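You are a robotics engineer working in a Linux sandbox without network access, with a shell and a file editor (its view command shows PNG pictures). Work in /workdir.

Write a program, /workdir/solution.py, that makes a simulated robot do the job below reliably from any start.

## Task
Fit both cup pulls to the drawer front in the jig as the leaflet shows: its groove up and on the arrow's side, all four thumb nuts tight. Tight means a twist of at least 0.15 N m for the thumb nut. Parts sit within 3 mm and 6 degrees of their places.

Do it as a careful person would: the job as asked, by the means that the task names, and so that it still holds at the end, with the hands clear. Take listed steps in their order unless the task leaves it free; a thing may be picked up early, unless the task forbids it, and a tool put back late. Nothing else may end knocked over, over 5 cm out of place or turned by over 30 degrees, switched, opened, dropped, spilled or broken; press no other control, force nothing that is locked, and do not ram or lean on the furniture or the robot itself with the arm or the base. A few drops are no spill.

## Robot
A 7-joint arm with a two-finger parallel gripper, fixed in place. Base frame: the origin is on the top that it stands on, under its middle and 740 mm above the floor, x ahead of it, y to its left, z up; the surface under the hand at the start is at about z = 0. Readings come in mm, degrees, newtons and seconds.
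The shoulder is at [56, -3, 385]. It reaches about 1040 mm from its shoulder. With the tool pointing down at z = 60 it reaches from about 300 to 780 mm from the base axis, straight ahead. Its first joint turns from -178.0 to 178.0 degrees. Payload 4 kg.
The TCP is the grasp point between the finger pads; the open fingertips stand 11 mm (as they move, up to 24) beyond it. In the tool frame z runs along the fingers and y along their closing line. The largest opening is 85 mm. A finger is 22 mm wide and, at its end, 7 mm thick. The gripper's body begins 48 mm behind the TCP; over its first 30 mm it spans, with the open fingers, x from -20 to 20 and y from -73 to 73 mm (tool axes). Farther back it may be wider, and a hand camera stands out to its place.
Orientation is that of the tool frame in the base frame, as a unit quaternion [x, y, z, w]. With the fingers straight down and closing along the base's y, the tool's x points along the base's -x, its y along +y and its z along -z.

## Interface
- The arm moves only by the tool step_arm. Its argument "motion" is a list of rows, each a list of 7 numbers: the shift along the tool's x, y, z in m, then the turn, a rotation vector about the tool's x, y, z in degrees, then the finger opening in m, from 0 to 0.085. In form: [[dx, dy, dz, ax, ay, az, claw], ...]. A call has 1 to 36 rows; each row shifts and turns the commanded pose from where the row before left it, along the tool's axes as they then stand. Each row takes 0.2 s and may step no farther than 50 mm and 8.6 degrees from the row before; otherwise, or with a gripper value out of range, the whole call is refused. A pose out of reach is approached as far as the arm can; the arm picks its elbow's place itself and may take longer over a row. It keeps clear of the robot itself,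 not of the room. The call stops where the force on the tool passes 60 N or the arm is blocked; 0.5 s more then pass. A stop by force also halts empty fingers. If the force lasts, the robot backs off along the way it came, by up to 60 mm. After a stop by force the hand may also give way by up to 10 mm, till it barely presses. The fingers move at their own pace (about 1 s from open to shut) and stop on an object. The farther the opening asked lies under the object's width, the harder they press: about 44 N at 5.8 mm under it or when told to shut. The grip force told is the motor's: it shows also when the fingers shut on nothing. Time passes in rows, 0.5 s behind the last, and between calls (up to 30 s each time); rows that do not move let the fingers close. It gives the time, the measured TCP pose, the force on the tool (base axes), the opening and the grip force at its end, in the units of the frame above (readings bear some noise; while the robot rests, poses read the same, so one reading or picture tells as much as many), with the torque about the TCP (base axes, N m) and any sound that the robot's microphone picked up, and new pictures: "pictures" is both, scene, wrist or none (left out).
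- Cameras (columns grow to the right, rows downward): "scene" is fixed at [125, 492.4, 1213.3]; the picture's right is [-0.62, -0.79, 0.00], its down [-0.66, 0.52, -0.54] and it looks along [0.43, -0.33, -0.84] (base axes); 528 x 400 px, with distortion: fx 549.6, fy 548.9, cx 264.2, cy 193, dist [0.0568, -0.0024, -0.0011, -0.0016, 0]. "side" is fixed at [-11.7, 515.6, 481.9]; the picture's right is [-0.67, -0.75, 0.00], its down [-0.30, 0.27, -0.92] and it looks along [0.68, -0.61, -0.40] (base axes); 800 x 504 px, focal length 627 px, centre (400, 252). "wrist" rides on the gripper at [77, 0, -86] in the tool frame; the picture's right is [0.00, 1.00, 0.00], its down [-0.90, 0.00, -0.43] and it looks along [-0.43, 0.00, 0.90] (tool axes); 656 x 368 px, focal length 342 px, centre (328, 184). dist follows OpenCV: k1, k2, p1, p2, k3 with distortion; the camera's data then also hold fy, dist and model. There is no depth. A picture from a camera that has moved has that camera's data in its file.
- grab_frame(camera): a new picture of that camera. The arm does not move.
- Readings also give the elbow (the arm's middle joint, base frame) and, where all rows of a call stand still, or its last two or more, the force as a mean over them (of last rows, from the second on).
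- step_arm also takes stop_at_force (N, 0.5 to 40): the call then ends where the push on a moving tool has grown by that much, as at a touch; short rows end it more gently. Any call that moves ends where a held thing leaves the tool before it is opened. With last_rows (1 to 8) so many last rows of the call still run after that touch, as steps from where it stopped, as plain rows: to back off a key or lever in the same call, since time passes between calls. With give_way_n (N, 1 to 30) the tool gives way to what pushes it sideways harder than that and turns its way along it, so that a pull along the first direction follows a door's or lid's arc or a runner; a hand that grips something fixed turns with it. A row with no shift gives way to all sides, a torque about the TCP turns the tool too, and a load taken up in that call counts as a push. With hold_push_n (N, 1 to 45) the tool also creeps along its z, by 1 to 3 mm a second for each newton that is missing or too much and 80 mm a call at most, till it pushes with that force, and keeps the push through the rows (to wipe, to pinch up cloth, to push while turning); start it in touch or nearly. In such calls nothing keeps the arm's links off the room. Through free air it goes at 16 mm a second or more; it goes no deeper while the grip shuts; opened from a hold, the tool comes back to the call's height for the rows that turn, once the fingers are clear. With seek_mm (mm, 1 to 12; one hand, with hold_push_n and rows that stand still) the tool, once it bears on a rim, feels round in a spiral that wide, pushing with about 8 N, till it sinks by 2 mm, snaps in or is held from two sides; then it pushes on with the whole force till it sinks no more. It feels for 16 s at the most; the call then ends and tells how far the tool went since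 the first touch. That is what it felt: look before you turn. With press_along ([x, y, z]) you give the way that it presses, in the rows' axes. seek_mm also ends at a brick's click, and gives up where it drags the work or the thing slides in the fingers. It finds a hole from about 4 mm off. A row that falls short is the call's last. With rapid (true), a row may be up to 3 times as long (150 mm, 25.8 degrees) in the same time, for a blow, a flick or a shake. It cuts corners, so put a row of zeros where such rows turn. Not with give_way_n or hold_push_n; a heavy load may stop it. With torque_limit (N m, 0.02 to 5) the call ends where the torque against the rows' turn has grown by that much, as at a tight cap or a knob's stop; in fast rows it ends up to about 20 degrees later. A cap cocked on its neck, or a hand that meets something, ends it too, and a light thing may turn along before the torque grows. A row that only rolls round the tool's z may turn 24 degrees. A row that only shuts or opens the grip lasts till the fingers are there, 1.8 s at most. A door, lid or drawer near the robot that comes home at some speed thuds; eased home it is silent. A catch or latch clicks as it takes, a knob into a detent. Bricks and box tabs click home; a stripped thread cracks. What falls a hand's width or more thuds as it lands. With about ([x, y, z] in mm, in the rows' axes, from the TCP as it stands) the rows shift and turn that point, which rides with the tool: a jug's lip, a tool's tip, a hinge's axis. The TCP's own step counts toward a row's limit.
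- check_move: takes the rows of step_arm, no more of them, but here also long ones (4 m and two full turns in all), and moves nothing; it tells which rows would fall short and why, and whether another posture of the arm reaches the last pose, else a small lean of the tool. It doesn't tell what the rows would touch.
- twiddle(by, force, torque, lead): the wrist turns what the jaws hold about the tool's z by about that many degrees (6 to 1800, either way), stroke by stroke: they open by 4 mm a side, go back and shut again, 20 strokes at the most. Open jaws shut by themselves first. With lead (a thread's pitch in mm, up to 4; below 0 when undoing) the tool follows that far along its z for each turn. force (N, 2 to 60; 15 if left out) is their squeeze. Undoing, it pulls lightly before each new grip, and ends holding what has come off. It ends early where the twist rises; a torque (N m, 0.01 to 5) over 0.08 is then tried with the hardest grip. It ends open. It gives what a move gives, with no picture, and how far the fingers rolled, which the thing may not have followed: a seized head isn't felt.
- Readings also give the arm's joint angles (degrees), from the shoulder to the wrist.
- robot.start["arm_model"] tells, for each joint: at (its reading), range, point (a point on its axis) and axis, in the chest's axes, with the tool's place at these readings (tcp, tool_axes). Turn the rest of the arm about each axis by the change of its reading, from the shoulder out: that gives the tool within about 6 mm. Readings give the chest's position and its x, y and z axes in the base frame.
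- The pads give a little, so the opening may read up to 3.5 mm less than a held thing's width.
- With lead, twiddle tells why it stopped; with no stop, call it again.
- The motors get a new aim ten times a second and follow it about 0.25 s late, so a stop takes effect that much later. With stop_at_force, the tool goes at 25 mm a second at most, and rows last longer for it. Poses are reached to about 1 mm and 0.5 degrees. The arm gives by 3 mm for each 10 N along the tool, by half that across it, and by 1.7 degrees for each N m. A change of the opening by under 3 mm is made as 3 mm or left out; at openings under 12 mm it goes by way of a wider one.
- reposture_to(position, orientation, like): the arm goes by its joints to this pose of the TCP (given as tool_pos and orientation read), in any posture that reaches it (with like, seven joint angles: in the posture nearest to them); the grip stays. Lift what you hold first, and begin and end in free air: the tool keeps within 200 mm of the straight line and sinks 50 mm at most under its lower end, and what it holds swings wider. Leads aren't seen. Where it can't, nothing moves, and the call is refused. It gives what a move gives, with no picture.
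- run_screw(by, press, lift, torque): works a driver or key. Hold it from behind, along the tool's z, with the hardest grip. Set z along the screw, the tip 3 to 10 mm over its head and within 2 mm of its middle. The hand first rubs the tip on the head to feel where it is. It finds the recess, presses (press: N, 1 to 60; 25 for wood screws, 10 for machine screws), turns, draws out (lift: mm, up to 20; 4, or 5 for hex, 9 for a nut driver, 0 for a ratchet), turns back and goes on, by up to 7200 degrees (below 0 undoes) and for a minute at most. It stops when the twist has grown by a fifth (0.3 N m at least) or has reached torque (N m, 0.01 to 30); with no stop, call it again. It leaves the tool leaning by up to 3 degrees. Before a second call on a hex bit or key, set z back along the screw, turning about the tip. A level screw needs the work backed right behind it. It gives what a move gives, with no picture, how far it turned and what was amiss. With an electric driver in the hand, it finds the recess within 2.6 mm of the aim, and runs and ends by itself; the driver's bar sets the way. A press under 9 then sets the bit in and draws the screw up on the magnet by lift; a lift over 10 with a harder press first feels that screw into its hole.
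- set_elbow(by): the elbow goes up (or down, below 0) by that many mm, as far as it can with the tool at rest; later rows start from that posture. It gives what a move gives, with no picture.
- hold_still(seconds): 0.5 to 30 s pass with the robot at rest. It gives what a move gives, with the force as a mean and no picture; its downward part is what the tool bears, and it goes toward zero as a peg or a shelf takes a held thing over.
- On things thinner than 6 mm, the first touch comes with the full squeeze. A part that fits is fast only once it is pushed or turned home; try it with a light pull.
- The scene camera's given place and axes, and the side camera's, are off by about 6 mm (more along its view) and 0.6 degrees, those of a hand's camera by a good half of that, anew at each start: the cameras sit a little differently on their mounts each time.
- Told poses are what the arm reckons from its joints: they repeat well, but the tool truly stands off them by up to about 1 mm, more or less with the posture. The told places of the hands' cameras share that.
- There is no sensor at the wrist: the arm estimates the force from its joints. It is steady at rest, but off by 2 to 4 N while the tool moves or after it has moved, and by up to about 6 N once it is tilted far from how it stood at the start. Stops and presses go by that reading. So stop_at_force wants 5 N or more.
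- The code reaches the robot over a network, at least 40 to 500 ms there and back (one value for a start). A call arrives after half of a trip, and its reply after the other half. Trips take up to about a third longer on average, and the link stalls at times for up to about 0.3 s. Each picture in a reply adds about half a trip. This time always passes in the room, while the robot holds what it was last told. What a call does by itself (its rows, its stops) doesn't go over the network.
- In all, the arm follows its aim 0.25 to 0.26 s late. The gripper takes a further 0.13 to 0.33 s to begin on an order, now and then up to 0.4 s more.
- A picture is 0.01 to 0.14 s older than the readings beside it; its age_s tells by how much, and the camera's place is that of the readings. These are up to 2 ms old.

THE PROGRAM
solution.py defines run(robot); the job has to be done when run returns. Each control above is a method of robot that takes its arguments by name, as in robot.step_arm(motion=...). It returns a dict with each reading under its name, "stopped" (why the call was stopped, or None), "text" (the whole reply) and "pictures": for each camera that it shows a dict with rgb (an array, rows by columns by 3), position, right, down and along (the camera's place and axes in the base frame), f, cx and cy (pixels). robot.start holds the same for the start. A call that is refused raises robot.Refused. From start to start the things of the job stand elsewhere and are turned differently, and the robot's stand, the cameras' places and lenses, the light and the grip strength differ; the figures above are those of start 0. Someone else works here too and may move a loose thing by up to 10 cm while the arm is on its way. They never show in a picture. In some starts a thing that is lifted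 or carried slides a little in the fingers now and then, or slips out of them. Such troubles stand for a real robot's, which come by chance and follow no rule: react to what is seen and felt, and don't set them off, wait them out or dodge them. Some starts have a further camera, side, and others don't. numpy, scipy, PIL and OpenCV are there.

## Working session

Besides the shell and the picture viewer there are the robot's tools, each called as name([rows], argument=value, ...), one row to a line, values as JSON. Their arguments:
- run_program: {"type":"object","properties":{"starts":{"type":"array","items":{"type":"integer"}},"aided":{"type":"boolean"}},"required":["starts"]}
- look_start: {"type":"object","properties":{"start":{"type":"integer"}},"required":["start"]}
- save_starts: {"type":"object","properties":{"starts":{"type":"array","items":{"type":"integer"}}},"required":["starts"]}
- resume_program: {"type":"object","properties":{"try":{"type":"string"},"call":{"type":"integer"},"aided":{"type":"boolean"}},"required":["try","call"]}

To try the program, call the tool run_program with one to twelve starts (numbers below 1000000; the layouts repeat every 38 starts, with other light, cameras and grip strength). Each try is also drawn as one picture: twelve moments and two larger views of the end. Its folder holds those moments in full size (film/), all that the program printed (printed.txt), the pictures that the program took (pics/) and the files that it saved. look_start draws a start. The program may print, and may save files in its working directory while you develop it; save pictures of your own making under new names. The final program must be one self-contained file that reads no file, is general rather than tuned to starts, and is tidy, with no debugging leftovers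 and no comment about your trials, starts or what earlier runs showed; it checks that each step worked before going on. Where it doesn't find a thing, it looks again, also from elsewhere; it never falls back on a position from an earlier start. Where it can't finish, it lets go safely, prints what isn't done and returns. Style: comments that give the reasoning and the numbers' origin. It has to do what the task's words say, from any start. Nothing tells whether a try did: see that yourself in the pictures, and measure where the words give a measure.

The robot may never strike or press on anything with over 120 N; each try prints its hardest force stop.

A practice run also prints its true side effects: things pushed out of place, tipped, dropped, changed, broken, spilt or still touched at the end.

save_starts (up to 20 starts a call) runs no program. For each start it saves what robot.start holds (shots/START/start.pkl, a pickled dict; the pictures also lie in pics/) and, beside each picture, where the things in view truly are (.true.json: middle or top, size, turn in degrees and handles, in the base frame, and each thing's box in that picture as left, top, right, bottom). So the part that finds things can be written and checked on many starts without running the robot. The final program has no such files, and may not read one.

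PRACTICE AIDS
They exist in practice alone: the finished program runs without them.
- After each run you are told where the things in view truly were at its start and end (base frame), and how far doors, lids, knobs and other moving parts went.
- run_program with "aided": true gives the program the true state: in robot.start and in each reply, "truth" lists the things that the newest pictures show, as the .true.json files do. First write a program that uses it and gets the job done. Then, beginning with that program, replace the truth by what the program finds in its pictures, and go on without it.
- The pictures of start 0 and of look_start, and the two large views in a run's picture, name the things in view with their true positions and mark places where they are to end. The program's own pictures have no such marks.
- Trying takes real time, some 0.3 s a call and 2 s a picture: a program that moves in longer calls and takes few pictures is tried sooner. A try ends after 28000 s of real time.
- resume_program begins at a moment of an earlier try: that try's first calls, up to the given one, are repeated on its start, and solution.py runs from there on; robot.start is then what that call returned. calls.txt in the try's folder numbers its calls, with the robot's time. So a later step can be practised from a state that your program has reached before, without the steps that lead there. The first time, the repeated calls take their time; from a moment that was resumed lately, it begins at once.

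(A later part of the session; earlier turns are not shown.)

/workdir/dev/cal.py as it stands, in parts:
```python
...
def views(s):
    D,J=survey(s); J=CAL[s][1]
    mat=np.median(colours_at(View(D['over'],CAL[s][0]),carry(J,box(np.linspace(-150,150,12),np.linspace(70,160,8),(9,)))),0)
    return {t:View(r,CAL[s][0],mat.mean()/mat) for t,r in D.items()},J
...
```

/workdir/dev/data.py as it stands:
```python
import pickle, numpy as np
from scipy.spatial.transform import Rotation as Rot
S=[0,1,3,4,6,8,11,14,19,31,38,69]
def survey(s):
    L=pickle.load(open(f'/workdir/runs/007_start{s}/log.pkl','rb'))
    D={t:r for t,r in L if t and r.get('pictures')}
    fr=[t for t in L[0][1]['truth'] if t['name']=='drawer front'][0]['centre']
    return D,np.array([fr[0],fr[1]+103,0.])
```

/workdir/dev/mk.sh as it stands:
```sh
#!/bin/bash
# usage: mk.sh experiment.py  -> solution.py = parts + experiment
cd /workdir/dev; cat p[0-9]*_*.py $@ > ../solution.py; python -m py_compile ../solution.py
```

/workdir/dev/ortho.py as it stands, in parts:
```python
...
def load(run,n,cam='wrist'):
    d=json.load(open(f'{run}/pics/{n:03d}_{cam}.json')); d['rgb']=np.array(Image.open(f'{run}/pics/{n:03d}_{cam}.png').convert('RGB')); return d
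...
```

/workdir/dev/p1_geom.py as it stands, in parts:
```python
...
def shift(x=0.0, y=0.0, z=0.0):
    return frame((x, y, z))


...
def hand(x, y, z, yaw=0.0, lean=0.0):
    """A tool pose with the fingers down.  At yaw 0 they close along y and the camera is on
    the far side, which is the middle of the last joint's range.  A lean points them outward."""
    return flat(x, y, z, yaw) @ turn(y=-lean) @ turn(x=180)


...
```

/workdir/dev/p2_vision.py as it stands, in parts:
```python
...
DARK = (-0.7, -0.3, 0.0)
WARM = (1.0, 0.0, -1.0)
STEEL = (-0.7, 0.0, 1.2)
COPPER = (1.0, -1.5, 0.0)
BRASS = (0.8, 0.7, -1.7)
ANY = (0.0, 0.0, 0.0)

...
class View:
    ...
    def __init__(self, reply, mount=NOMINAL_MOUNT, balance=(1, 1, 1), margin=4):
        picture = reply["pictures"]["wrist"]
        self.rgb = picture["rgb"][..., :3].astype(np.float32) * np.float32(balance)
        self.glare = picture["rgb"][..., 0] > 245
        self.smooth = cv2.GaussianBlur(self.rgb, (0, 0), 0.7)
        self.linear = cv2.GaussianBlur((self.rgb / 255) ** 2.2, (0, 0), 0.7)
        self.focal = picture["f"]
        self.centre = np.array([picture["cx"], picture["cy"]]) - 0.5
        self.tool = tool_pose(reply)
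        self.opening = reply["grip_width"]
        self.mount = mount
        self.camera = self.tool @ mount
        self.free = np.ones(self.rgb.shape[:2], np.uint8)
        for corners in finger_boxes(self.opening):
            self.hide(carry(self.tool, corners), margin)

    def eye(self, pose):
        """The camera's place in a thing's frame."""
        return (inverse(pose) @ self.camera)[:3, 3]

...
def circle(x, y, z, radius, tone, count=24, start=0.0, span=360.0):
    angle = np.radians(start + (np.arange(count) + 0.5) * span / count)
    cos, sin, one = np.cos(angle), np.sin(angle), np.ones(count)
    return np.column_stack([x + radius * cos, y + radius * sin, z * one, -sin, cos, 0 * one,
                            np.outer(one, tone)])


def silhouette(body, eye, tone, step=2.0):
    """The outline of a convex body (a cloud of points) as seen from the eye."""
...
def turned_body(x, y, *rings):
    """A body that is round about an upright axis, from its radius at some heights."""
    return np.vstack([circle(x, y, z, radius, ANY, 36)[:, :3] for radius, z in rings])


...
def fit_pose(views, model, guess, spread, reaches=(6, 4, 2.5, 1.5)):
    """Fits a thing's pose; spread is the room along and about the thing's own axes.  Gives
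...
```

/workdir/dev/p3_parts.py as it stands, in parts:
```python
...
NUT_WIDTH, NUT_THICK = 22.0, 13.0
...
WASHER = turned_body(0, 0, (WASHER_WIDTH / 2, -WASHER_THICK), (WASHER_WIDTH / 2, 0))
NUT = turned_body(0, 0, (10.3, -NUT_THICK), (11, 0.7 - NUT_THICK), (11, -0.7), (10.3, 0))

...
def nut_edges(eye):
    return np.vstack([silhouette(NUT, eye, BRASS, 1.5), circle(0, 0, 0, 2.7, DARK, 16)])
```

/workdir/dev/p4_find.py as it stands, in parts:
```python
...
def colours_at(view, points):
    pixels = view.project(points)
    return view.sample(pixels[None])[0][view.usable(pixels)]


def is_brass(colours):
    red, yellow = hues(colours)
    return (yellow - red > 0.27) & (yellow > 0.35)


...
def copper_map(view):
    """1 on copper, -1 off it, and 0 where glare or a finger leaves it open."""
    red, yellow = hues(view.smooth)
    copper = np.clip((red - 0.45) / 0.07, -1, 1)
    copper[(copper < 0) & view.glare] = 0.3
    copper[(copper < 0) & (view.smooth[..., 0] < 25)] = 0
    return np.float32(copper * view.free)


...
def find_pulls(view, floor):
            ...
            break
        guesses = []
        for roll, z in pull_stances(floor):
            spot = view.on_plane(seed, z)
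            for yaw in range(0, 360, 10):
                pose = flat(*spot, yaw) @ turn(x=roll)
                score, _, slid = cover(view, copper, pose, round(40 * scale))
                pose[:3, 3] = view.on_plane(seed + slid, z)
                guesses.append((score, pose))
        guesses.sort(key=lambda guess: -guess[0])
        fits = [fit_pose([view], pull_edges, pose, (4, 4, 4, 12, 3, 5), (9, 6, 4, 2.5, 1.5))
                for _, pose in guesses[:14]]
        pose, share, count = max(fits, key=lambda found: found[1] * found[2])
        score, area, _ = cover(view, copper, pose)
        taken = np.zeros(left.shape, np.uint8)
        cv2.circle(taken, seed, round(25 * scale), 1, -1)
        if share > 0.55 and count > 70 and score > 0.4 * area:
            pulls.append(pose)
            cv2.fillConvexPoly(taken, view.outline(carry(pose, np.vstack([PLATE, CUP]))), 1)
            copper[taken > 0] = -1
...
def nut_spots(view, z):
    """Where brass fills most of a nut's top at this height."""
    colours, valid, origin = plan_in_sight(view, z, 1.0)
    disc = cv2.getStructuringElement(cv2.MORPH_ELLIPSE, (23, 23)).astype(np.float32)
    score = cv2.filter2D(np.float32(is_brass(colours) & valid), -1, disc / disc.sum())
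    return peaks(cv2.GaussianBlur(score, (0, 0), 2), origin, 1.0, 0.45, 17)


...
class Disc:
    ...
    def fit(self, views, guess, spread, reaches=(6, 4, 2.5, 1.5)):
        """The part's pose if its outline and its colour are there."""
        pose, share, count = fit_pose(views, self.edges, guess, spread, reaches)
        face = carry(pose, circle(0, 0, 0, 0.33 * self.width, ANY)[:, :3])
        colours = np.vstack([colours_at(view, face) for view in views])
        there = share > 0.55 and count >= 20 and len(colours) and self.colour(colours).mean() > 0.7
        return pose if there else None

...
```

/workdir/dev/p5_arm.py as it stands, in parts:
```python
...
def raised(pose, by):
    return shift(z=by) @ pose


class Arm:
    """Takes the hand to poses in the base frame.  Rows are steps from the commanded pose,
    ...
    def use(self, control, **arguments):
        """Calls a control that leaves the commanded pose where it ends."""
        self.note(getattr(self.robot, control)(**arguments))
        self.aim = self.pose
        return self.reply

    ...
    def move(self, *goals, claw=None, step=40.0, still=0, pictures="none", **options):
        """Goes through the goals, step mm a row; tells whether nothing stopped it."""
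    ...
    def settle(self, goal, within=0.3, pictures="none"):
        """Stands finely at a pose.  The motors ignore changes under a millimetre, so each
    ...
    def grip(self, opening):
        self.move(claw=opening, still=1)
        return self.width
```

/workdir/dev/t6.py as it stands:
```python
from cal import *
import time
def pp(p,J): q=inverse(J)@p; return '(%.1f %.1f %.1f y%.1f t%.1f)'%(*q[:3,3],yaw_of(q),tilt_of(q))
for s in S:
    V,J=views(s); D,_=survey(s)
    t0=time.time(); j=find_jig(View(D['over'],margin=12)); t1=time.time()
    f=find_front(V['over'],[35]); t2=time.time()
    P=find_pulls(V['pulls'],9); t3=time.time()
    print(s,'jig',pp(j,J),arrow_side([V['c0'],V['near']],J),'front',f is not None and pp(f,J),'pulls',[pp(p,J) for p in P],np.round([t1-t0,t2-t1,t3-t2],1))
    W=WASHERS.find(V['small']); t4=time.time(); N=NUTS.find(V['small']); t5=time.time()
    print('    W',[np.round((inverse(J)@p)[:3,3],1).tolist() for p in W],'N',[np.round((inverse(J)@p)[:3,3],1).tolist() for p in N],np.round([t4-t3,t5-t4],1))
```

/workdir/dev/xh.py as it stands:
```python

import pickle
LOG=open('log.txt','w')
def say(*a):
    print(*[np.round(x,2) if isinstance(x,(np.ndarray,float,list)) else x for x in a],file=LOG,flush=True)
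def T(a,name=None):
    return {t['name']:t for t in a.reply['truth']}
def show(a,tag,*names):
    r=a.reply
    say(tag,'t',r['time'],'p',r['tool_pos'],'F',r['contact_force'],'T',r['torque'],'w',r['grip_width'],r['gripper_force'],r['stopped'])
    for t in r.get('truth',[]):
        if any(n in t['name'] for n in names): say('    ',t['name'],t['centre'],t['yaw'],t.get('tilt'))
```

View /workdir/v/a.png

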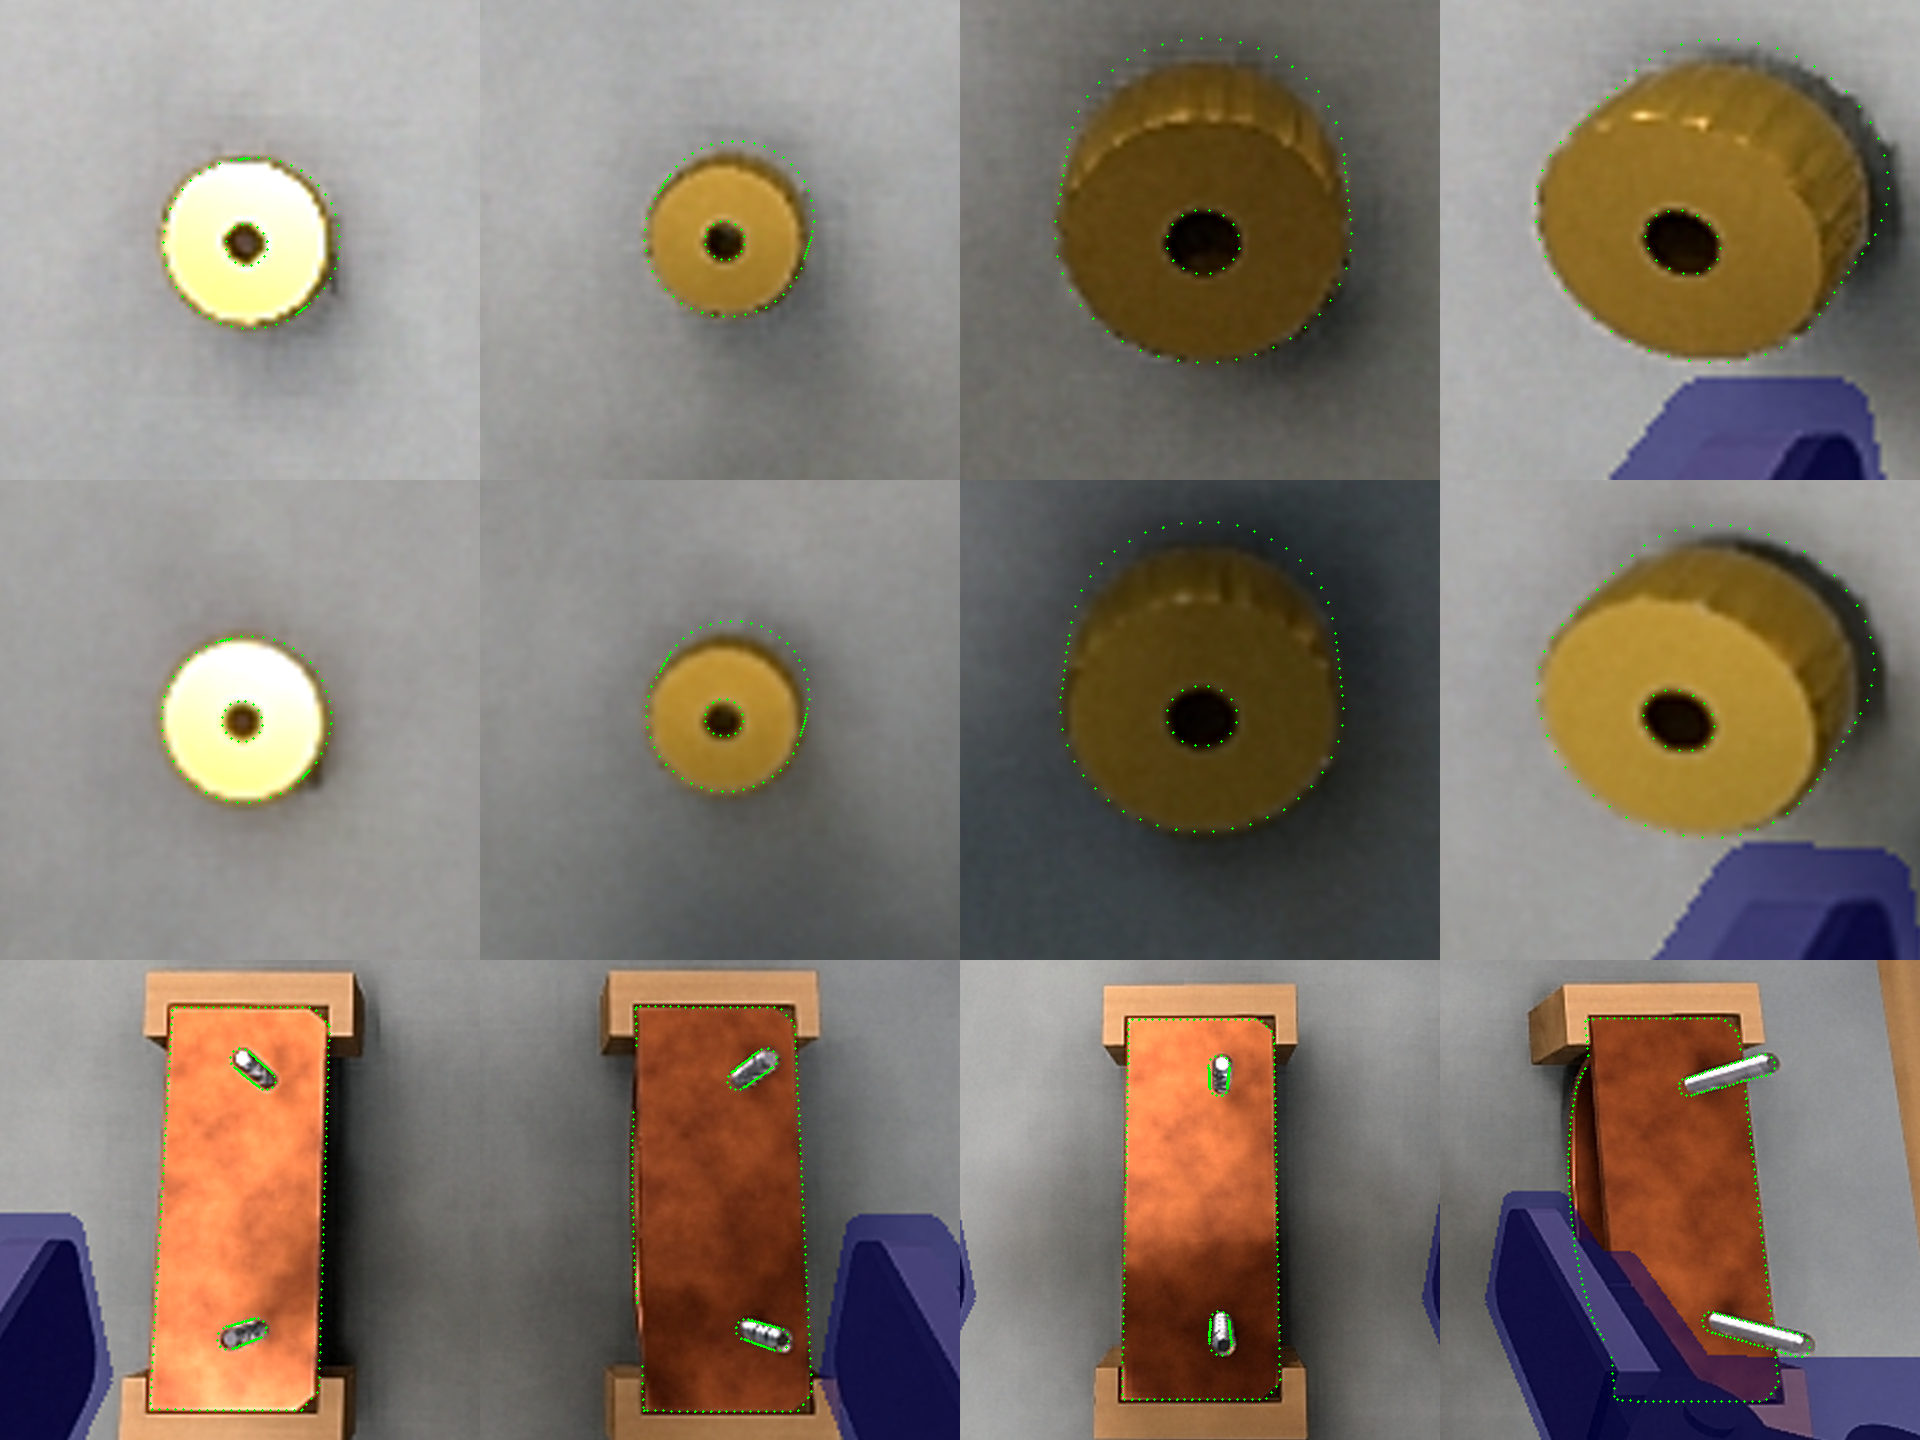

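```bash
cd /workdir/dev; python - <<'E'
s=open('p3_parts.py').read()
s=s.replace("NUT = turned_body(0, 0, (10.3, -NUT_THICK), (11, 0.7 - NUT_THICK), (11, -0.7), (10.3, 0))","NUT_HEAD = turned_body(0, 0, (10.2, -9), (10.85, -8.3), (10.85, -0.7), (10.2, 0))")
s=s.replace("silhouette(NUT, eye, BRASS, 1.5), circle(0, 0, 0, 2.7, DARK, 16)","silhouette(NUT_HEAD, eye, ANY, 1.5), circle(0, 0, 0, 2.7, DARK, 20)")
open('p3_parts.py','w').write(s)
s=open('p4_find.py').read()
s=s.replace('''    score = cv2.filter2D(np.float32(is_brass(colours) & valid), -1, disc / disc.sum())''','''    brass = (is_brass(colours) | view.glaring(colours)) & valid
    score = cv2.filter2D(np.float32(brass), -1, disc / disc.sum())''')
s=s.replace('''        colours = np.vstack([colours_at(view, face) for view in views])
        there = share > 0.55 and count >= 20 and len(colours) and self.colour(colours).mean() > 0.7
        return pose if there else None''','''        colours = np.vstack([colours_at(view, face) for view in views])
        right = self.colour(colours) | views[0].glaring(colours)
        return pose if share > 0.6 and count >= 20 and right.sum() > 0.7 * len(right) else None''')
s=s.replace('''    copper[(copper < 0) & view.glare] = 0.3''','''    copper[(copper < 0) & view.glaring(view.smooth)] = 0.3''')
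s=s.replace('''                guesses.append((score, pose))''','''                guesses.append((score, pose, (4, 4, 4, 12, 3, 5) if roll else (4, 4, 0, 0, 0, 5)))''')
s=s.replace('''        fits = [fit_pose([view], pull_edges, pose, (4, 4, 4, 12, 3, 5), (9, 6, 4, 2.5, 1.5))
                for _, pose in guesses[:14]]''','''        fits = [fit_pose([view], pull_edges, pose, spread, (9, 6, 4, 2.5, 1.5))
                for _, pose, spread in guesses[:14]]''')
open('p4_find.py','w').write(s)
s=open('p2_vision.py').read()
s=s.replace('''        self.glare = picture["rgb"][..., 0] > 245
''','''        self.full = 255 * balance[0]
''')
s=s.replace('''    def eye(self, pose):''','''    def glaring(self, colours):
        """Where the red has run over, so that the hue tells nothing."""
        return colours[..., 0] > 0.95 * self.full

    def eye(self, pose):''')
s=s.replace("BRASS = (0.8, 0.7, -1.7)\n","").replace("WARM = (1.0, 0.0, -1.0)\n","")
open('p2_vision.py','w').write(s)
E
python t6.py | cut -c1-260
```

```text
0 jig (4.3 0.3 1.4 y-0.0 t0.0) 1 front (-0.1 -103.0 35.2 y-0.0 t0.1) pulls ['(265.6 66.7 37.0 y0.1 t4.0)', '(291.3 -35.1 28.5 y77.8 t47.8)'] [0.1 0.8 1.1]
    W [[-235.2, -16.9, 19.9], [-295.5, -16.8, 18.9], [-235.3, -72.5, 18.6], [-295.3, -71.8, 19.8]] N [[-295.0, 113.3, 21.6], [-295.2, 53.6, 20.9], [-235.1, 113.4, 20.4], [-235.2, 53.3, 19.4]] [1. 0.]
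1 jig (0.8 0.8 2.1 y0.2 t0.0) 1 front (-0.0 -103.2 35.6 y-0.0 t0.1) pulls ['(265.2 -50.3 39.1 y0.5 t1.9)', '(265.2 64.9 35.9 y-0.4 t6.1)'] [0.1 0.8 1. ]
    W [[-235.0, -15.2, 19.7], [-235.0, -70.9, 18.5], [-295.2, -15.2, 19.0], [-295.1, -70.4, 19.4]] N [[-294.8, 114.9, 21.7], [-252.0, 131.1, 21.4], [-295.2, 55.3, 20.3], [-235.1, 55.1, 19.2]] [0.8 0. ]
3 jig (0.4 -1.9 -5.6 y-0.0 t0.0) 1 front (0.1 -103.0 34.8 y-0.0 t0.2) pulls ['(264.9 -50.6 38.9 y-0.1 t1.2)', '(266.1 64.7 34.9 y-0.2 t8.7)'] [0.1 0.7 0.9]
    W [[-234.8, -15.0, 19.6], [-295.3, -15.1, 18.5], [-234.8, -70.5, 18.3], [-294.9, -70.3, 19.5]] N [[-295.0, 55.4, 20.1], [-294.5, 115.0, 21.9], [-234.8, 115.4, 20.6], [-234.9, 55.3, 19.0]] [0.7 0. ]
4 jig (2.0 -3.9 0.3 y0.1 t0.0) 1 front (0.0 -102.8 35.3 y-0.1 t0.4) pulls ['(265.1 -49.7 40.7 y0.2 t1.4)', '(265.8 64.9 37.4 y0.1 t3.5)'] [0.1 0.8 1. ]
    W [[-235.1, -15.5, 19.6], [-235.0, -71.0, 19.5], [-295.0, -15.3, 19.9], [-295.2, -70.7, 19.8]] N [[-235.0, 114.4, 22.1], [-235.0, 54.4, 20.7], [-295.1, 54.8, 21.6], [-294.6, 114.0, 23.3]] [1. 0.]
6 jig (2.6 -1.6 5.3 y-0.0 t0.0) 1 front (-0.0 -103.2 35.2 y0.0 t0.2) pulls ['(264.8 -50.3 39.6 y0.5 t1.1)', '(265.3 64.7 35.8 y-0.1 t3.3)'] [0.1 0.8 1. ]
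    W [[-235.5, -13.9, 20.1], [-295.6, -13.9, 19.6], [-235.5, -69.3, 19.3], [-295.4, -68.8, 20.2]] N [[-243.5, 108.1, 21.3], [-295.3, 116.3, 22.0], [-235.4, 56.2, 20.4], [-295.8, 56.3, 20.7]] [0.8 0. ]
8 jig (0.1 -3.6 3.9 y-0.1 t0.0) 1 front (-0.1 -102.9 35.4 y0.1 t0.2) pulls ['(264.8 -50.0 39.3 y0.2 t1.0)', '(265.6 65.0 36.5 y-0.1 t6.6)'] [0.1 0.8 1.1]
    W [[-235.0, -15.1, 18.5], [-295.5, -15.0, 18.1], [-235.0, -71.0, 18.0], [-295.3, -70.3, 19.0]] N [[-235.2, 115.4, 20.2], [-295.1, 115.5, 21.3], [-295.4, 55.4, 19.8], [-235.1, 55.5, 18.2]] [0.7 0. ]
11 jig (4.1 1.3 -3.8 y-0.4 t0.0) 1 front (0.0 -103.1 35.3 y-0.0 t0.3) pulls ['(264.8 -50.2 38.1 y-0.3 t0.0)', '(265.4 65.2 36.2 y-0.0 t3.9)'] [0.1 0.8 0.9]
    W [[-235.2, -15.2, 20.0], [-235.2, -70.7, 18.8], [-295.5, -15.2, 19.1], [-295.3, -70.3, 19.9]] N [[-283.0, 119.1, 21.9], [-235.2, 115.2, 20.9], [-295.2, 55.3, 20.9], [-222.1, 46.4, 18.9]] [0.7 0. ]
14 jig (-0.1 -3.6 2.4 y-0.1 t0.0) 1 front (-0.1 -102.9 35.3 y0.0 t0.3) pulls ['(265.7 -50.7 37.5 y0.7 t2.3)', '(264.7 64.8 38.3 y0.1 t0.0)'] [0.1 0.7 1.1]
    W [[-235.3, -14.9, 19.7], [-295.4, -14.9, 19.4], [-235.5, -70.6, 19.8], [-295.1, -70.0, 20.0]] N [[-235.2, 115.1, 21.2], [-295.1, 55.3, 21.6], [-234.9, 54.9, 21.4]] [0.8 0.1]
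19 jig (-0.2 -1.1 -1.4 y-0.2 t0.0) 1 front (0.0 -103.3 35.7 y-0.1 t0.6) pulls ['(264.6 -49.8 38.7 y0.6 t1.2)', '(265.3 64.8 39.5 y0.2 t4.6)'] [0.1 0.8 1. ]
    W [[-235.3, -15.3, 19.8], [-235.4, -71.0, 18.7], [-295.4, -15.3, 19.1], [-295.4, -70.4, 19.8]] N [[-235.3, 115.0, 20.6], [-295.2, 114.9, 22.0], [-295.4, 55.1, 20.8], [-235.3, 54.9, 19.7]] [0.8 0. ]
31 jig (-0.6 3.2 -7.9 y-0.1 t0.0) 1 front (-0.0 -103.1 35.1 y-0.2 t0.2) pulls ['(265.1 -49.4 39.2 y0.4 t1.5)', '(251.4 42.2 30.2 y-76.8 t29.4)'] [0.1 0.8 1. ]
    W [[-235.2, -15.5, 19.3], [-235.4, -71.2, 19.6], [-295.2, -70.4, 19.8], [-295.2, -15.3, 19.8]] N [[-235.1, 54.4, 20.7], [-235.1, 114.5, 21.6], [-299.1, 102.9, 21.3], [-295.1, 54.8, 21.4]] [1.3 0. ]
38 jig (1.2 4.9 2.0 y-0.1 t0.0) 1 front (0.1 -103.0 35.0 y-0.0 t0.2) pulls ['(265.5 64.8 38.3 y0.1 t0.0)', '(291.2 -36.5 28.6 y78.0 t47.0)'] [0.1 1.  1.1]
    W [[-235.2, -15.3, 19.5], [-295.5, -15.3, 18.7], [-235.3, -70.9, 18.9], [-295.3, -70.4, 19.5]] N [[-235.3, 114.6, 21.3], [-294.9, 114.6, 22.3], [-295.4, 54.9, 20.7], [-235.2, 54.7, 19.9]] [0.9 0. ]
69 jig (1.5 0.9 -9.0 y-0.0 t0.0) 1 front (-0.0 -102.9 35.6 y-0.1 t0.0) pulls ['(251.3 41.5 30.2 y-77.0 t29.6)', '(265.3 -50.2 39.2 y0.4 t1.5)'] [0.1 0.9 1.1]
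    W [[-234.9, -15.0, 19.8], [-235.0, -70.9, 17.9], [-295.4, -15.1, 18.1], [-295.2, -70.3, 19.1]] N [[-235.0, 115.3, 20.0], [-298.9, 103.5, 21.2], [-295.1, 55.4, 20.3], [-235.1, 55.6, 18.2]] [0.9 0.1]
```

```bash
cd /workdir/dev; python - <<'E'
import pickle,numpy as np
s=pickle.load(open('../shots/0/start.pkl','rb'))
m=s['arm_model']
for k,v in m.items():
    if isinstance(v,list) and isinstance(v[0],dict):
        for j in v: print(j)
    else: print(k,v)
from data import *
for k in (0,1,3,4,31):
    s=pickle.load(open(f'../shots/{k}/start.pkl','rb')); J=s['arm_model']['joints'] if 'joints' in s['arm_model'] else None
    print(k,s['chest position'],J[1]['point'],J[5]['point'])
D,J=survey(1)
for t,r in D.items(): print(t,r['tool_pos'],r['joint angles'])
E
```

```text
at [-50.85, 22.89, 3.13, 92.74, -1.36, 64.38, -125.78]
range [[-175.0, 175.0], [-126.0, 126.0], [-175.0, 175.0], [2.0, 145.0], [-175.0, 175.0], [-117.0, 117.0], [-175.0, 175.0]]
point [[60.0, 0.0, -128.3], [55.8, -3.4, 0.0], [102.6, -70.9, 193.8], [159.4, -130.6, 387.5], [274.1, -279.5, 297.4], [330.0, -357.0, 251.6], [330.2, -357.0, 84.2]]
axis [[0.0, 0.0, 1.0], [0.7755, 0.6313, 0.0], [-0.2456, 0.3017, -0.9212], [0.8061, 0.5914, -0.0212], [-0.5261, 0.7326, 0.4319], [0.8123, 0.5832, 0.0003], [-0.0005, 0.0003, 1.0]]
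slides [False, False, False, False, False, False, False]
tcp [330.3, -357.0, -57.9]
tool_axes [[-1.0, 0.0019, -0.0005], [0.0019, 1.0, -0.0003], [0.0005, -0.0003, -1.0]]Traceback (most recent call last):
  File "<stdin>", line 11, in <module>
TypeError: 'NoneType' object is not subscriptable
```

```bash
cd /workdir/dev; python - <<'E'
import pickle,numpy as np
from data import *
for k in (0,1,3,4,31):
    s=pickle.load(open(f'../shots/{k}/start.pkl','rb')); P=np.array(s['arm_model']['point'])
    print(k,s['chest position'],P[1],np.linalg.norm(P[3]-P[1]).round(),np.linalg.norm(P[5]-P[3]).round(),np.linalg.norm(P[5]-s['arm_model']['tcp']).round())
D,J=survey(1)
for t,r in D.items(): print(t,r['tool_pos'],r['joint angles'])
E
cat > x4.py <<'E'
def run(robot):
    a=Arm(robot)
    p=a.pose.copy(); p[2,3]=380; a.move(p)
    a.use('reposture_to',position=[600,0,380],orientation=[float(x) for x in Rotation.from_matrix(hand(0,0,0,0,25)[:3,:3]).as_quat()],like=[0,20,0,100,0,35,0])
    a.move(hand(600,0,200))
    for g in (hand(900,0,50,0,35),hand(940,0,50,0,35),hand(960,0,50,0,35),hand(940,0,50,0,45),hand(900,0,50,0,20),hand(500,100,50,180,35),hand(600,100,50,90,45),hand(600,100,50,-90,45),hand(300,0,40),hand(260,0,40)):
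        rows=[r for r,_ in a.rows([raised(g,100),g],45)]
        try:
            r=robot.check_move(motion=[[float(v) for v in x] for x in rows]); say(g[:3,3],g[:3,2],len(rows),repr(r))
        except robot.Refused as e: say('refused',e)
E
./mk.sh xh.py x4.py
```

```text
0 [-0.1, 0.0, 384.8] [55.8 -3.4  0. ] 421.0 314.0 310.0
1 [-0.1, 0.0, 384.7] [57.1 -4.5  0. ] 421.0 314.0 310.0
3 [-0.1, 0.1, 385.0] [63.8 -3.8  0. ] 421.0 314.0 310.0
4 [-0.1, -0.0, 384.8] [55.7 -3.2  0. ] 421.0 314.0 310.0
31 [-0.0, 0.0, 384.7] [57.3 -4.7  0. ] 421.0 314.0 310.0
over [599.9, -0.3, 360.3] [-0.9, 18.0, -1.0, 99.3, 0.5, 37.7, -0.4]
c0 [639.7, 10.6, 199.3] [1.1, 47.3, 0.0, 73.5, 0.4, 59.1, -1.0]
c1 [650.8, 10.2, 150.7] [11.7, 53.5, 21.6, 73.3, -20.9, 57.0, -76.6]
c2 [649.4, 10.2, 149.5] [0.3, 52.4, -0.7, 73.1, 0.2, 54.4, -1.0]
c3 [649.9, 9.4, 149.0] [-10.2, 54.9, -22.4, 72.5, 22.2, 56.6, 74.4]
near [575.0, 9.5, 125.7] [3.5, 43.6, 2.6, 128.0, 0.7, -26.8, -2.8]
far [725.2, 10.4, 124.0] [1.8, 51.2, 1.2, 98.2, 1.7, -4.2, -3.1]
pulls [890.2, 19.5, 189.7] [1.8, 62.0, 0.5, 54.3, 1.2, 28.9, -2.6]
pullL [899.5, 74.9, 114.5] [7.9, 70.1, 4.2, 50.4, 1.0, 24.9, -8.5]
pullR [900.0, -40.2, 115.8] [-4.9, 69.8, -3.5, 51.2, 1.5, 24.2, 3.5]
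front [640.0, -69.2, 219.2] [-10.9, 38.3, -4.8, 90.8, 2.0, 36.0, 6.2]
small [380.1, 29.6, 189.3] [9.9, 18.5, 4.0, 141.5, 3.1, 5.2, -9.3]
washer [415.1, -4.3, 70.0] [-1.7, 44.0, -1.2, 124.5, 4.8, 11.4, -3.8]
nut [415.0, 64.3, 69.7] [10.2, 44.2, 0.0, 123.5, 0.7, 12.2, -10.8]
w30 [450.5, 110.4, 70.5] [15.6, 46.0, 0.3, 114.7, -1.3, 19.4, -14.4]
```

run_program(starts=[1], aided=true)

```text
start 1: the program ran to its end; ended at 14 s after 13 calls; force stops 0; side effects: none; picture: runs/014_start1/film.png
truly, at the start (base frame, mm): drawer front middle [650.0, -93.0, 27.0], turned -180.0 degrees; copper cup pull middle [915.0, -40.0, 41.0], turned -180.0 degrees; copper cup pull middle [915.0, 75.0, 41.0], turned -180.0 degrees; thick washer middle [415.0, -60.0, 19.0], turned -180.0 degrees; thick washer middle [355.0, -60.0, 19.0], turned -180.0 degrees; thick washer middle [415.0, -5.0, 19.0], turned -180.0 degrees; thick washer middle [355.0, -5.0, 19.0], turned -180.0 degrees; thumb nut middle [415.0, 65.0, 16.0], turned 180.0 degrees; thumb nut middle [355.0, 65.0, 16.0], turned 180.0 degrees; thumb nut middle [398.0, 141.0, 16.0], turned -94.0 degrees; thumb nut middle [355.0, 125.0, 16.0], turned 180.0 degrees; drawer leaflet middle [688.0, -314.0, 133.0], turned 178.0 degrees
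truly, at the end (base frame, mm): drawer front middle [650.0, -93.0, 27.0], turned -180.0 degrees; copper cup pull middle [915.0, -40.0, 41.0], turned -180.0 degrees; copper cup pull middle [915.0, 75.0, 41.0], turned -180.0 degrees; thick washer middle [415.0, -60.0, 19.0], turned -180.0 degrees; thick washer middle [355.0, -60.0, 19.0], turned -180.0 degrees; thick washer middle [415.0, -5.0, 19.0], turned -180.0 degrees; thick washer middle [355.0, -5.0, 19.0], turned -180.0 degrees; thumb nut middle [415.0, 65.0, 16.0], turned 180.0 degrees; thumb nut middle [355.0, 65.0, 16.0], turned 180.0 degrees; thumb nut middle [398.0, 141.0, 16.0], turned -94.0 degrees; thumb nut middle [355.0, 125.0, 16.0], turned 180.0 degrees; pull jig middle [650.0, 10.0, 32.0], turned -180.0 degrees; drawer project board middle [650.0, 30.0, 19.0], turned -180.0 degrees; drawer leaflet middle [688.0, -314.0, 133.0], turned 178.0 degrees
```

```bash
cd /workdir; cut -c1-600 runs/014*/log.txt
```

```text
[900.   0.  50.] [ 0.57 -0.   -0.82] 10 {'stopped': None, 'text': 'every row is in reach', 'every row is in reach': '', 'truth': [{'name': 'drawer front', 'centre': [650.0, -93.0, 27.0], 'size': [300.0, 58.0, 16.0], 'yaw': -180.0, 'tilt': 0, 'foot_top_z': [19.0, 35.0]}, {'name': 'copper cup pull', 'centre': [915.0, -40.0, 41.0], 'size': [104.0, 42.0, 57.0], 'yaw': -180.0, 'tilt': 0, 'foot_top_z': [13.0, 70.0]}, {'name': 'copper cup pull', 'centre': [915.0, 75.0, 41.0], 'size': [104.0, 42.0, 57.0], 'yaw': -180.0, 'tilt': 0, 'foot_top_z': [13.0, 70.0]}, {'name': 'thick washer', 'centre': [415.0,
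[940.   0.  50.] [ 0.57 -0.   -0.82] 11 {'stopped': None, 'text': 'every row is in reach', 'every row is in reach': '', 'truth': [{'name': 'drawer front', 'centre': [650.0, -93.0, 27.0], 'size': [300.0, 58.0, 16.0], 'yaw': -180.0, 'tilt': 0, 'foot_top_z': [19.0, 35.0]}, {'name': 'copper cup pull', 'centre': [915.0, -40.0, 41.0], 'size': [104.0, 42.0, 57.0], 'yaw': -180.0, 'tilt': 0, 'foot_top_z': [13.0, 70.0]}, {'name': 'copper cup pull', 'centre': [915.0, 75.0, 41.0], 'size': [104.0, 42.0, 57.0], 'yaw': -180.0, 'tilt': 0, 'foot_top_z': [13.0, 70.0]}, {'name': 'thick washer', 'centre': [415.0,
[960.   0.  50.] [ 0.57 -0.   -0.82] 12 {'stopped': None, 'text': 'every row is in reach', 'every row is in reach': '', 'truth': [{'name': 'drawer front', 'centre': [650.0, -93.0, 27.0], 'size': [300.0, 58.0, 16.0], 'yaw': -180.0, 'tilt': 0, 'foot_top_z': [19.0, 35.0]}, {'name': 'copper cup pull', 'centre': [915.0, -40.0, 41.0], 'size': [104.0, 42.0, 57.0], 'yaw': -180.0, 'tilt': 0, 'foot_top_z': [13.0, 70.0]}, {'name': 'copper cup pull', 'centre': [915.0, 75.0, 41.0], 'size': [104.0, 42.0, 57.0], 'yaw': -180.0, 'tilt': 0, 'foot_top_z': [13.0, 70.0]}, {'name': 'thick washer', 'centre': [415.0,
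[940.   0.  50.] [ 0.71 -0.   -0.71] 11 {'stopped': None, 'text': 'every row is in reach', 'every row is in reach': '', 'truth': [{'name': 'drawer front', 'centre': [650.0, -93.0, 27.0], 'size': [300.0, 58.0, 16.0], 'yaw': -180.0, 'tilt': 0, 'foot_top_z': [19.0, 35.0]}, {'name': 'copper cup pull', 'centre': [915.0, -40.0, 41.0], 'size': [104.0, 42.0, 57.0], 'yaw': -180.0, 'tilt': 0, 'foot_top_z': [13.0, 70.0]}, {'name': 'copper cup pull', 'centre': [915.0, 75.0, 41.0], 'size': [104.0, 42.0, 57.0], 'yaw': -180.0, 'tilt': 0, 'foot_top_z': [13.0, 70.0]}, {'name': 'thick washer', 'centre': [415.0,
[900.   0.  50.] [ 0.34 -0.   -0.94] 10 {'stopped': None, 'text': 'every row is in reach', 'every row is in reach': '', 'truth': [{'name': 'drawer front', 'centre': [650.0, -93.0, 27.0], 'size': [300.0, 58.0, 16.0], 'yaw': -180.0, 'tilt': 0, 'foot_top_z': [19.0, 35.0]}, {'name': 'copper cup pull', 'centre': [915.0, -40.0, 41.0], 'size': [104.0, 42.0, 57.0], 'yaw': -180.0, 'tilt': 0, 'foot_top_z': [13.0, 70.0]}, {'name': 'copper cup pull', 'centre': [915.0, 75.0, 41.0], 'size': [104.0, 42.0, 57.0], 'yaw': -180.0, 'tilt': 0, 'foot_top_z': [13.0, 70.0]}, {'name': 'thick washer', 'centre': [415.0,
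[500. 100.  50.] [-0.57  0.   -0.82] 26 {'stopped': None, 'text': 'every row is in reach', 'every row is in reach': '', 'truth': [{'name': 'drawer front', 'centre': [650.0, -93.0, 27.0], 'size': [300.0, 58.0, 16.0], 'yaw': -180.0, 'tilt': 0, 'foot_top_z': [19.0, 35.0]}, {'name': 'copper cup pull', 'centre': [915.0, -40.0, 41.0], 'size': [104.0, 42.0, 57.0], 'yaw': -180.0, 'tilt': 0, 'foot_top_z': [13.0, 70.0]}, {'name': 'copper cup pull', 'centre': [915.0, 75.0, 41.0], 'size': [104.0, 42.0, 57.0], 'yaw': -180.0, 'tilt': 0, 'foot_top_z': [13.0, 70.0]}, {'name': 'thick washer', 'centre': [415.0,
[600. 100.  50.] [ 0.    0.71 -0.71] 16 {'stopped': None, 'text': 'every row is in reach', 'every row is in reach': '', 'truth': [{'name': 'drawer front', 'centre': [650.0, -93.0, 27.0], 'size': [300.0, 58.0, 16.0], 'yaw': -180.0, 'tilt': 0, 'foot_top_z': [19.0, 35.0]}, {'name': 'copper cup pull', 'centre': [915.0, -40.0, 41.0], 'size': [104.0, 42.0, 57.0], 'yaw': -180.0, 'tilt': 0, 'foot_top_z': [13.0, 70.0]}, {'name': 'copper cup pull', 'centre': [915.0, 75.0, 41.0], 'size': [104.0, 42.0, 57.0], 'yaw': -180.0, 'tilt': 0, 'foot_top_z': [13.0, 70.0]}, {'name': 'thick washer', 'centre': [415.0,
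[600. 100.  50.] [ 0.   -0.71 -0.71] 16 {'stopped': None, 'text': 'every row is in reach', 'every row is in reach': '', 'truth': [{'name': 'drawer front', 'centre': [650.0, -93.0, 27.0], 'size': [300.0, 58.0, 16.0], 'yaw': -180.0, 'tilt': 0, 'foot_top_z': [19.0, 35.0]}, {'name': 'copper cup pull', 'centre': [915.0, -40.0, 41.0], 'size': [104.0, 42.0, 57.0], 'yaw': -180.0, 'tilt': 0, 'foot_top_z': [13.0, 70.0]}, {'name': 'copper cup pull', 'centre': [915.0, 75.0, 41.0], 'size': [104.0, 42.0, 57.0], 'yaw': -180.0, 'tilt': 0, 'foot_top_z': [13.0, 70.0]}, {'name': 'thick washer', 'centre': [415.0,
[300.   0.  40.] [ 0. -0. -1.] 10 {'stopped': None, 'text': 'every row is in reach', 'every row is in reach': '', 'truth': [{'name': 'drawer front', 'centre': [650.0, -93.0, 27.0], 'size': [300.0, 58.0, 16.0], 'yaw': -180.0, 'tilt': 0, 'foot_top_z': [19.0, 35.0]}, {'name': 'copper cup pull', 'centre': [915.0, -40.0, 41.0], 'size': [104.0, 42.0, 57.0], 'yaw': -180.0, 'tilt': 0, 'foot_top_z': [13.0, 70.0]}, {'name': 'copper cup pull', 'centre': [915.0, 75.0, 41.0], 'size': [104.0, 42.0, 57.0], 'yaw': -180.0, 'tilt': 0, 'foot_top_z': [13.0, 70.0]}, {'name': 'thick washer', 'centre': [415.0, -60.0
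[260.   0.  40.] [ 0. -0. -1.] 11 {'stopped': None, 'text': 'would fall short: row 8 (row 8: joint 4 at its end (1 is at the shoulder); short by 31.0 mm and 0.0 degrees; no clear posture reaches the last pose from here; it does with the tool turned by [-11.0, 11.0, 0.0] degrees about the base axes)', 'would fall short': 'row 8 (row 8: joint 4 at its end (1 is at the shoulder); short by 31.0 mm and 0.0 degrees; no clear posture reaches the last pose from here; it does with the tool turned by [-11.0, 11.0, 0.0] degrees about the base axes)', 'truth': [{'name': 'drawer front', 'centre': [650.0, -
```

```bash
cd /workdir/dev; cat > x5.py <<'E'
def probe(a,P,low,name):
    for dx,dy in ((0,0),(.6,0),(-.6,0),(0,.6),(0,-.6),(1.2,0),(-1.2,0),(0,1.2),(0,-1.2),(1.8,0),(-1.8,0),(0,1.8),(0,-1.8),(0,0)):
        Q=shift(dx,dy)@P
        a.settle(raised(Q,3)); p0=a.pose[:3,3]-P[:3,3]
        a.move(raised(Q,low),step=2,stop_at_force=6); p1=a.pose[:3,3]-P[:3,3]
        say(name,dx,dy,p0,p1,a.reply['contact_force'],bool(a.reply['stopped']))
        a.move(raised(a.pose,3-p1[2]),step=5)
    a.move(pictures='wrist'); show(a,'end',name)
def run(robot):
    a=Arm(robot); a.claw=0
    jx,jy=650,10
    a.grip(75); P=a.pose.copy(); a.move(raised(P,70))
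    sx,sy=jx+1+107,jy-5.3
    G=hand(415,-60,14.5+24)
    a.move(raised(G,90),claw=30); a.settle(raised(G,8)); a.move(G,step=4); a.grip(0); a.move(raised(G,90))
    P=hand(sx-.3,sy,86+24-2.5)
    a.move(raised(P,20)); probe(a,P,-9,'washer')
    a.settle(raised(P,3)); a.move(raised(P,-12),step=2,stop_at_force=6); a.grip(28); a.move(raised(P,25))
    G=hand(415,65,12+24)
    a.move(raised(G,90),claw=36); a.settle(raised(G,14)); a.move(G,step=4); a.grip(0); a.move(raised(G,90))
    P=hand(sx-.3,sy,86+24+3)
    a.move(raised(P,20)); probe(a,P,-12,'nut')
E
./mk.sh xh.py x5.py
```

```text
(no output)
```

resume_program(try="009_start1", call=55, aided=true)

```text
start 1: the program ran to its end; ended at 462 s after 208 calls; force stops 0; side effects: cp nut0 is still touched; picture: runs/015_start1/film.png
truly, at the start (base frame, mm): drawer front middle [650.0, -93.0, 27.0], turned -180.0 degrees; copper cup pull middle [915.0, -40.0, 41.0], turned -180.0 degrees; copper cup pull middle [915.0, 75.0, 41.0], turned -180.0 degrees; thick washer middle [415.0, -60.0, 19.0], turned -180.0 degrees; thick washer middle [355.0, -60.0, 19.0], turned -180.0 degrees; thick washer middle [415.0, -5.0, 19.0], turned -180.0 degrees; thick washer middle [355.0, -5.0, 19.0], turned -180.0 degrees; thumb nut middle [415.0, 65.0, 16.0], turned 180.0 degrees; thumb nut middle [355.0, 65.0, 16.0], turned 180.0 degrees; thumb nut middle [398.0, 141.0, 16.0], turned -94.0 degrees; thumb nut middle [355.0, 125.0, 16.0], turned 180.0 degrees; drawer leaflet middle [688.0, -314.0, 133.0], turned 178.0 degrees
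truly, at the end (base frame, mm): drawer front middle [652.0, 10.0, 67.0], turned -180.0 degrees; copper cup pull middle [726.0, 10.0, 65.0], turned -180.0 degrees; copper cup pull middle [576.0, 10.0, 57.0], turned -180.0 degrees; thick washer middle [757.0, 4.0, 81.0], turned -178.0 degrees; thick washer middle [355.0, -60.0, 19.0], turned -180.0 degrees; thick washer middle [415.0, -5.0, 19.0], turned -180.0 degrees; thick washer middle [355.0, -5.0, 19.0], turned -180.0 degrees; thumb nut middle [757.0, 4.0, 93.0], turned 180.0 degrees; thumb nut middle [355.0, 65.0, 16.0], turned -180.0 degrees; thumb nut middle [398.0, 141.0, 16.0], turned -94.0 degrees; thumb nut middle [355.0, 125.0, 16.0], turned -180.0 degrees; pull jig middle [651.0, 10.0, 32.0], turned -180.0 degrees; drawer project board middle [650.0, 30.0, 19.0], turned -180.0 degrees; drawer leaflet middle [688.0, -314.0, 133.0], turned 178.0 degrees
```

```bash
cd /workdir; cut -c1-200 runs/015*/log.txt
```

```text
washer 0 0 [0.  0.1 3. ] [ 0.2  0.  -8.7] [ 0.  -3.4  2.6] False
washer 0.6 0 [0.5 0.2 2.9] [ 0.9  0.  -9.1] [ 0.4 -1.5  2.2] False
washer -0.6 0 [-0.2  0.   3.1] [-0.7 -0.2 -9.4] [-0.9 -2.8  2.2] False
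washer 0 0.6 [-0.2  0.5  3.2] [-0.4  0.5 -9.1] [ 1.1 -2.   2.9] False
washer 0 -0.6 [ 0.3 -0.1  3.1] [-0.1 -1.  -8.3] [ 0.2 -2.5  3.1] False
washer 1.2 0 [ 1.4 -0.1  3.4] [ 0.8 -0.1 -1.7] [-0.8 -2.   1.3] True
washer -1.2 0 [-1.2  0.   3.2] [-1.7  0.2 -9. ] [ 0.1 -1.   3.3] False
washer 0 1.2 [-0.1  1.1  3.3] [-0.1  0.9 -1.2] [-0.8 -1.   2. ] True
washer 0 -1.2 [-0.2 -1.   3. ] [ 0.2 -0.7 -1. ] [-1.4 -1.   2. ] True
washer 1.8 0 [1.3 0.3 2.9] [ 2.4  0.4 -0.5] [ 1.6 -1.4  3.3] True
washer -1.8 0 [-2.4 -0.2  3. ] [-1.5  0.4 -9. ] [ 0.7 -1.2  1.5] False
washer 0 1.8 [0.  1.8 2.8] [ 0.9  1.9 -0.5] [0.4 1.1 1.4] True
washer 0 -1.8 [ 0.2 -1.8  3.2] [ 0.7 -1.7 -0.4] [ 1.1 -0.6  2.7] True
washer 0 0 [-0.6  0.3  3. ] [ 0.   0.1 -9.5] [ 0.6 -2.4  1.6] False
end t 269.0 p [757.1   4.8 110.5] F [ 0.5 -2.5  1.8] T [0.2  0.03 0.01] w 17.9 32.8 None
     thick washer [757.   4.  91.] -180.0 3
     thick washer [355. -60.  19.] -180.0 0
     thick washer [415.  -5.  19.] -180.0 0
     thick washer [355.  -5.  19.] -180.0 0
nut 0 0 [-0.1 -0.2  2.7] [ 0.  -0.3 -6.5] [ 0.9 -1.9  1.5] True
nut 0.6 0 [ 0.3 -0.5  2.9] [ 1.3 -0.2 -3.7] [-0.2 -1.3  1.4] True
nut -0.6 0 [-0.8  0.3  3.5] [-0.4  0.1 -4.2] [ 0.7 -2.   0.3] True
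nut 0 0.6 [0.  0.7 3.3] [ 0.3  0.8 -3.5] [-0.4 -1.6  0.1] True
nut 0 -0.6 [ 0.  -0.4  2.7] [ 0.6 -0.4 -3.6] [ 1.  -2.  -0.5] True
nut 1.2 0 [1.2 0.1 3.2] [ 1.5  0.  -3.5] [-0.8 -0.6 -0.6] True
nut -1.2 0 [-0.6  0.3  2.6] [-1.  -0.2 -6.4] [0.9 0.  0.7] True
nut 0 1.2 [0.3 1.1 2.9] [ 0.1  1.  -3.8] [-0.8 -1.9  0.3] True
nut 0 -1.2 [-0.1 -1.   3.2] [-0.1 -1.7 -3.8] [-1.   0.8 -1.1] True
nut 1.8 0 [ 1.4 -0.1  2.7] [ 2.5 -0.3 -2.8] [-1.1 -1.3 -0.6] True
nut -1.8 0 [-1.8 -0.3  3.7] [-1.5 -0.3  3.8] [ 0.7 -0.4  0.2] True
nut 0 1.8 [0.1 2.2 3.9] [0.3 2.1 3.9] [ 1.1 -1.2  2.7] True
nut 0 -1.8 [ 0.1 -1.6  3.7] [ 0.  -1.6  3.7] [-0.1 -1.   2.4] True
nut 0 0 [-0.4 -0.1  1.5] [ 0.2 -0.1 -6.4] [ 1.2 -1.5  0.8] True
end t 461.7 p [757.    4.6 115. ] F [ 0.6 -2.3 -3.2] T [ 0.32  0.07 -0.14] w 22.1 32.4 None
     thumb nut [757.   4.  93.] 180.0 2
     thumb nut [355.  65.  16.] -180.0 0
     thumb nut [398. 141.  16.] -94.0 0
     thumb nut [355. 125.  16.] -180.0 0
```

```bash
cd /workdir/dev
cat > x6.py <<'E'
def run(robot):
    a=Arm(robot); a.claw=0
    jx,jy=650,10
    a.grip(75); P=a.pose.copy(); a.move(raised(P,70))
    P=hand(757,4.5,140)
    def trial(name,f,n=8):
        E=[]
        for i in range(n): f(); E.append(a.pose[:3,3]-P[:3,3])
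        E=np.array(E); say(name,E.mean(0),E.std(0),E[:,0])
    trial('jog4',lambda:a.move(raised(P,4),P,still=2))
    trial('jog10 step2',lambda:(a.move(raised(P,10)),a.move(P,step=2,still=1)))
    trial('jog10 guard',lambda:(a.move(raised(P,10)),a.move(P,step=2,stop_at_force=6)))
    trial('jog3 step.5',lambda:(a.move(raised(P,3)),a.move(P,step=.5)))
    for d in np.arange(.3,3.1,.3):
        a.move(shift(d)@P); say('creep',d,a.pose[:3,3]-P[:3,3])
    sx,sy=757,4.5
    G=hand(415,-60,14.5+24)
    a.move(raised(G,90),claw=30); a.settle(raised(G,8)); a.move(G,step=4); a.grip(0); a.move(raised(G,90))
    P=hand(sx,sy,86+24-2.5)
    a.move(raised(P,20))
    for dx,dy in ((0,1.3),(1.8,0),(0,-2),(-2.5,0)):
        Q=shift(dx,dy)@P
        a.settle(raised(Q,3)); a.move(raised(Q,-9),step=2,stop_at_force=6); say(dx,dy,a.pose[:3,3]-P[:3,3]); t=a.reply['time']
        a.move(still=2,hold_push_n=6,seek_mm=3,pictures='wrist'); say('  seek',a.pose[:3,3]-P[:3,3],a.reply['time']-t,a.reply['text'].split('\n')[-2:].__repr__()); show(a,'s')
        say([ (t['centre'],t['tilt']) for t in a.reply['truth'] if 'washer' in t['name']][0].__repr__())
        a.move(raised(a.pose,3-(a.pose[2,3]-P[2,3])),step=5)
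E
./mk.sh xh.py x6.py
```

```text
(no output)
```

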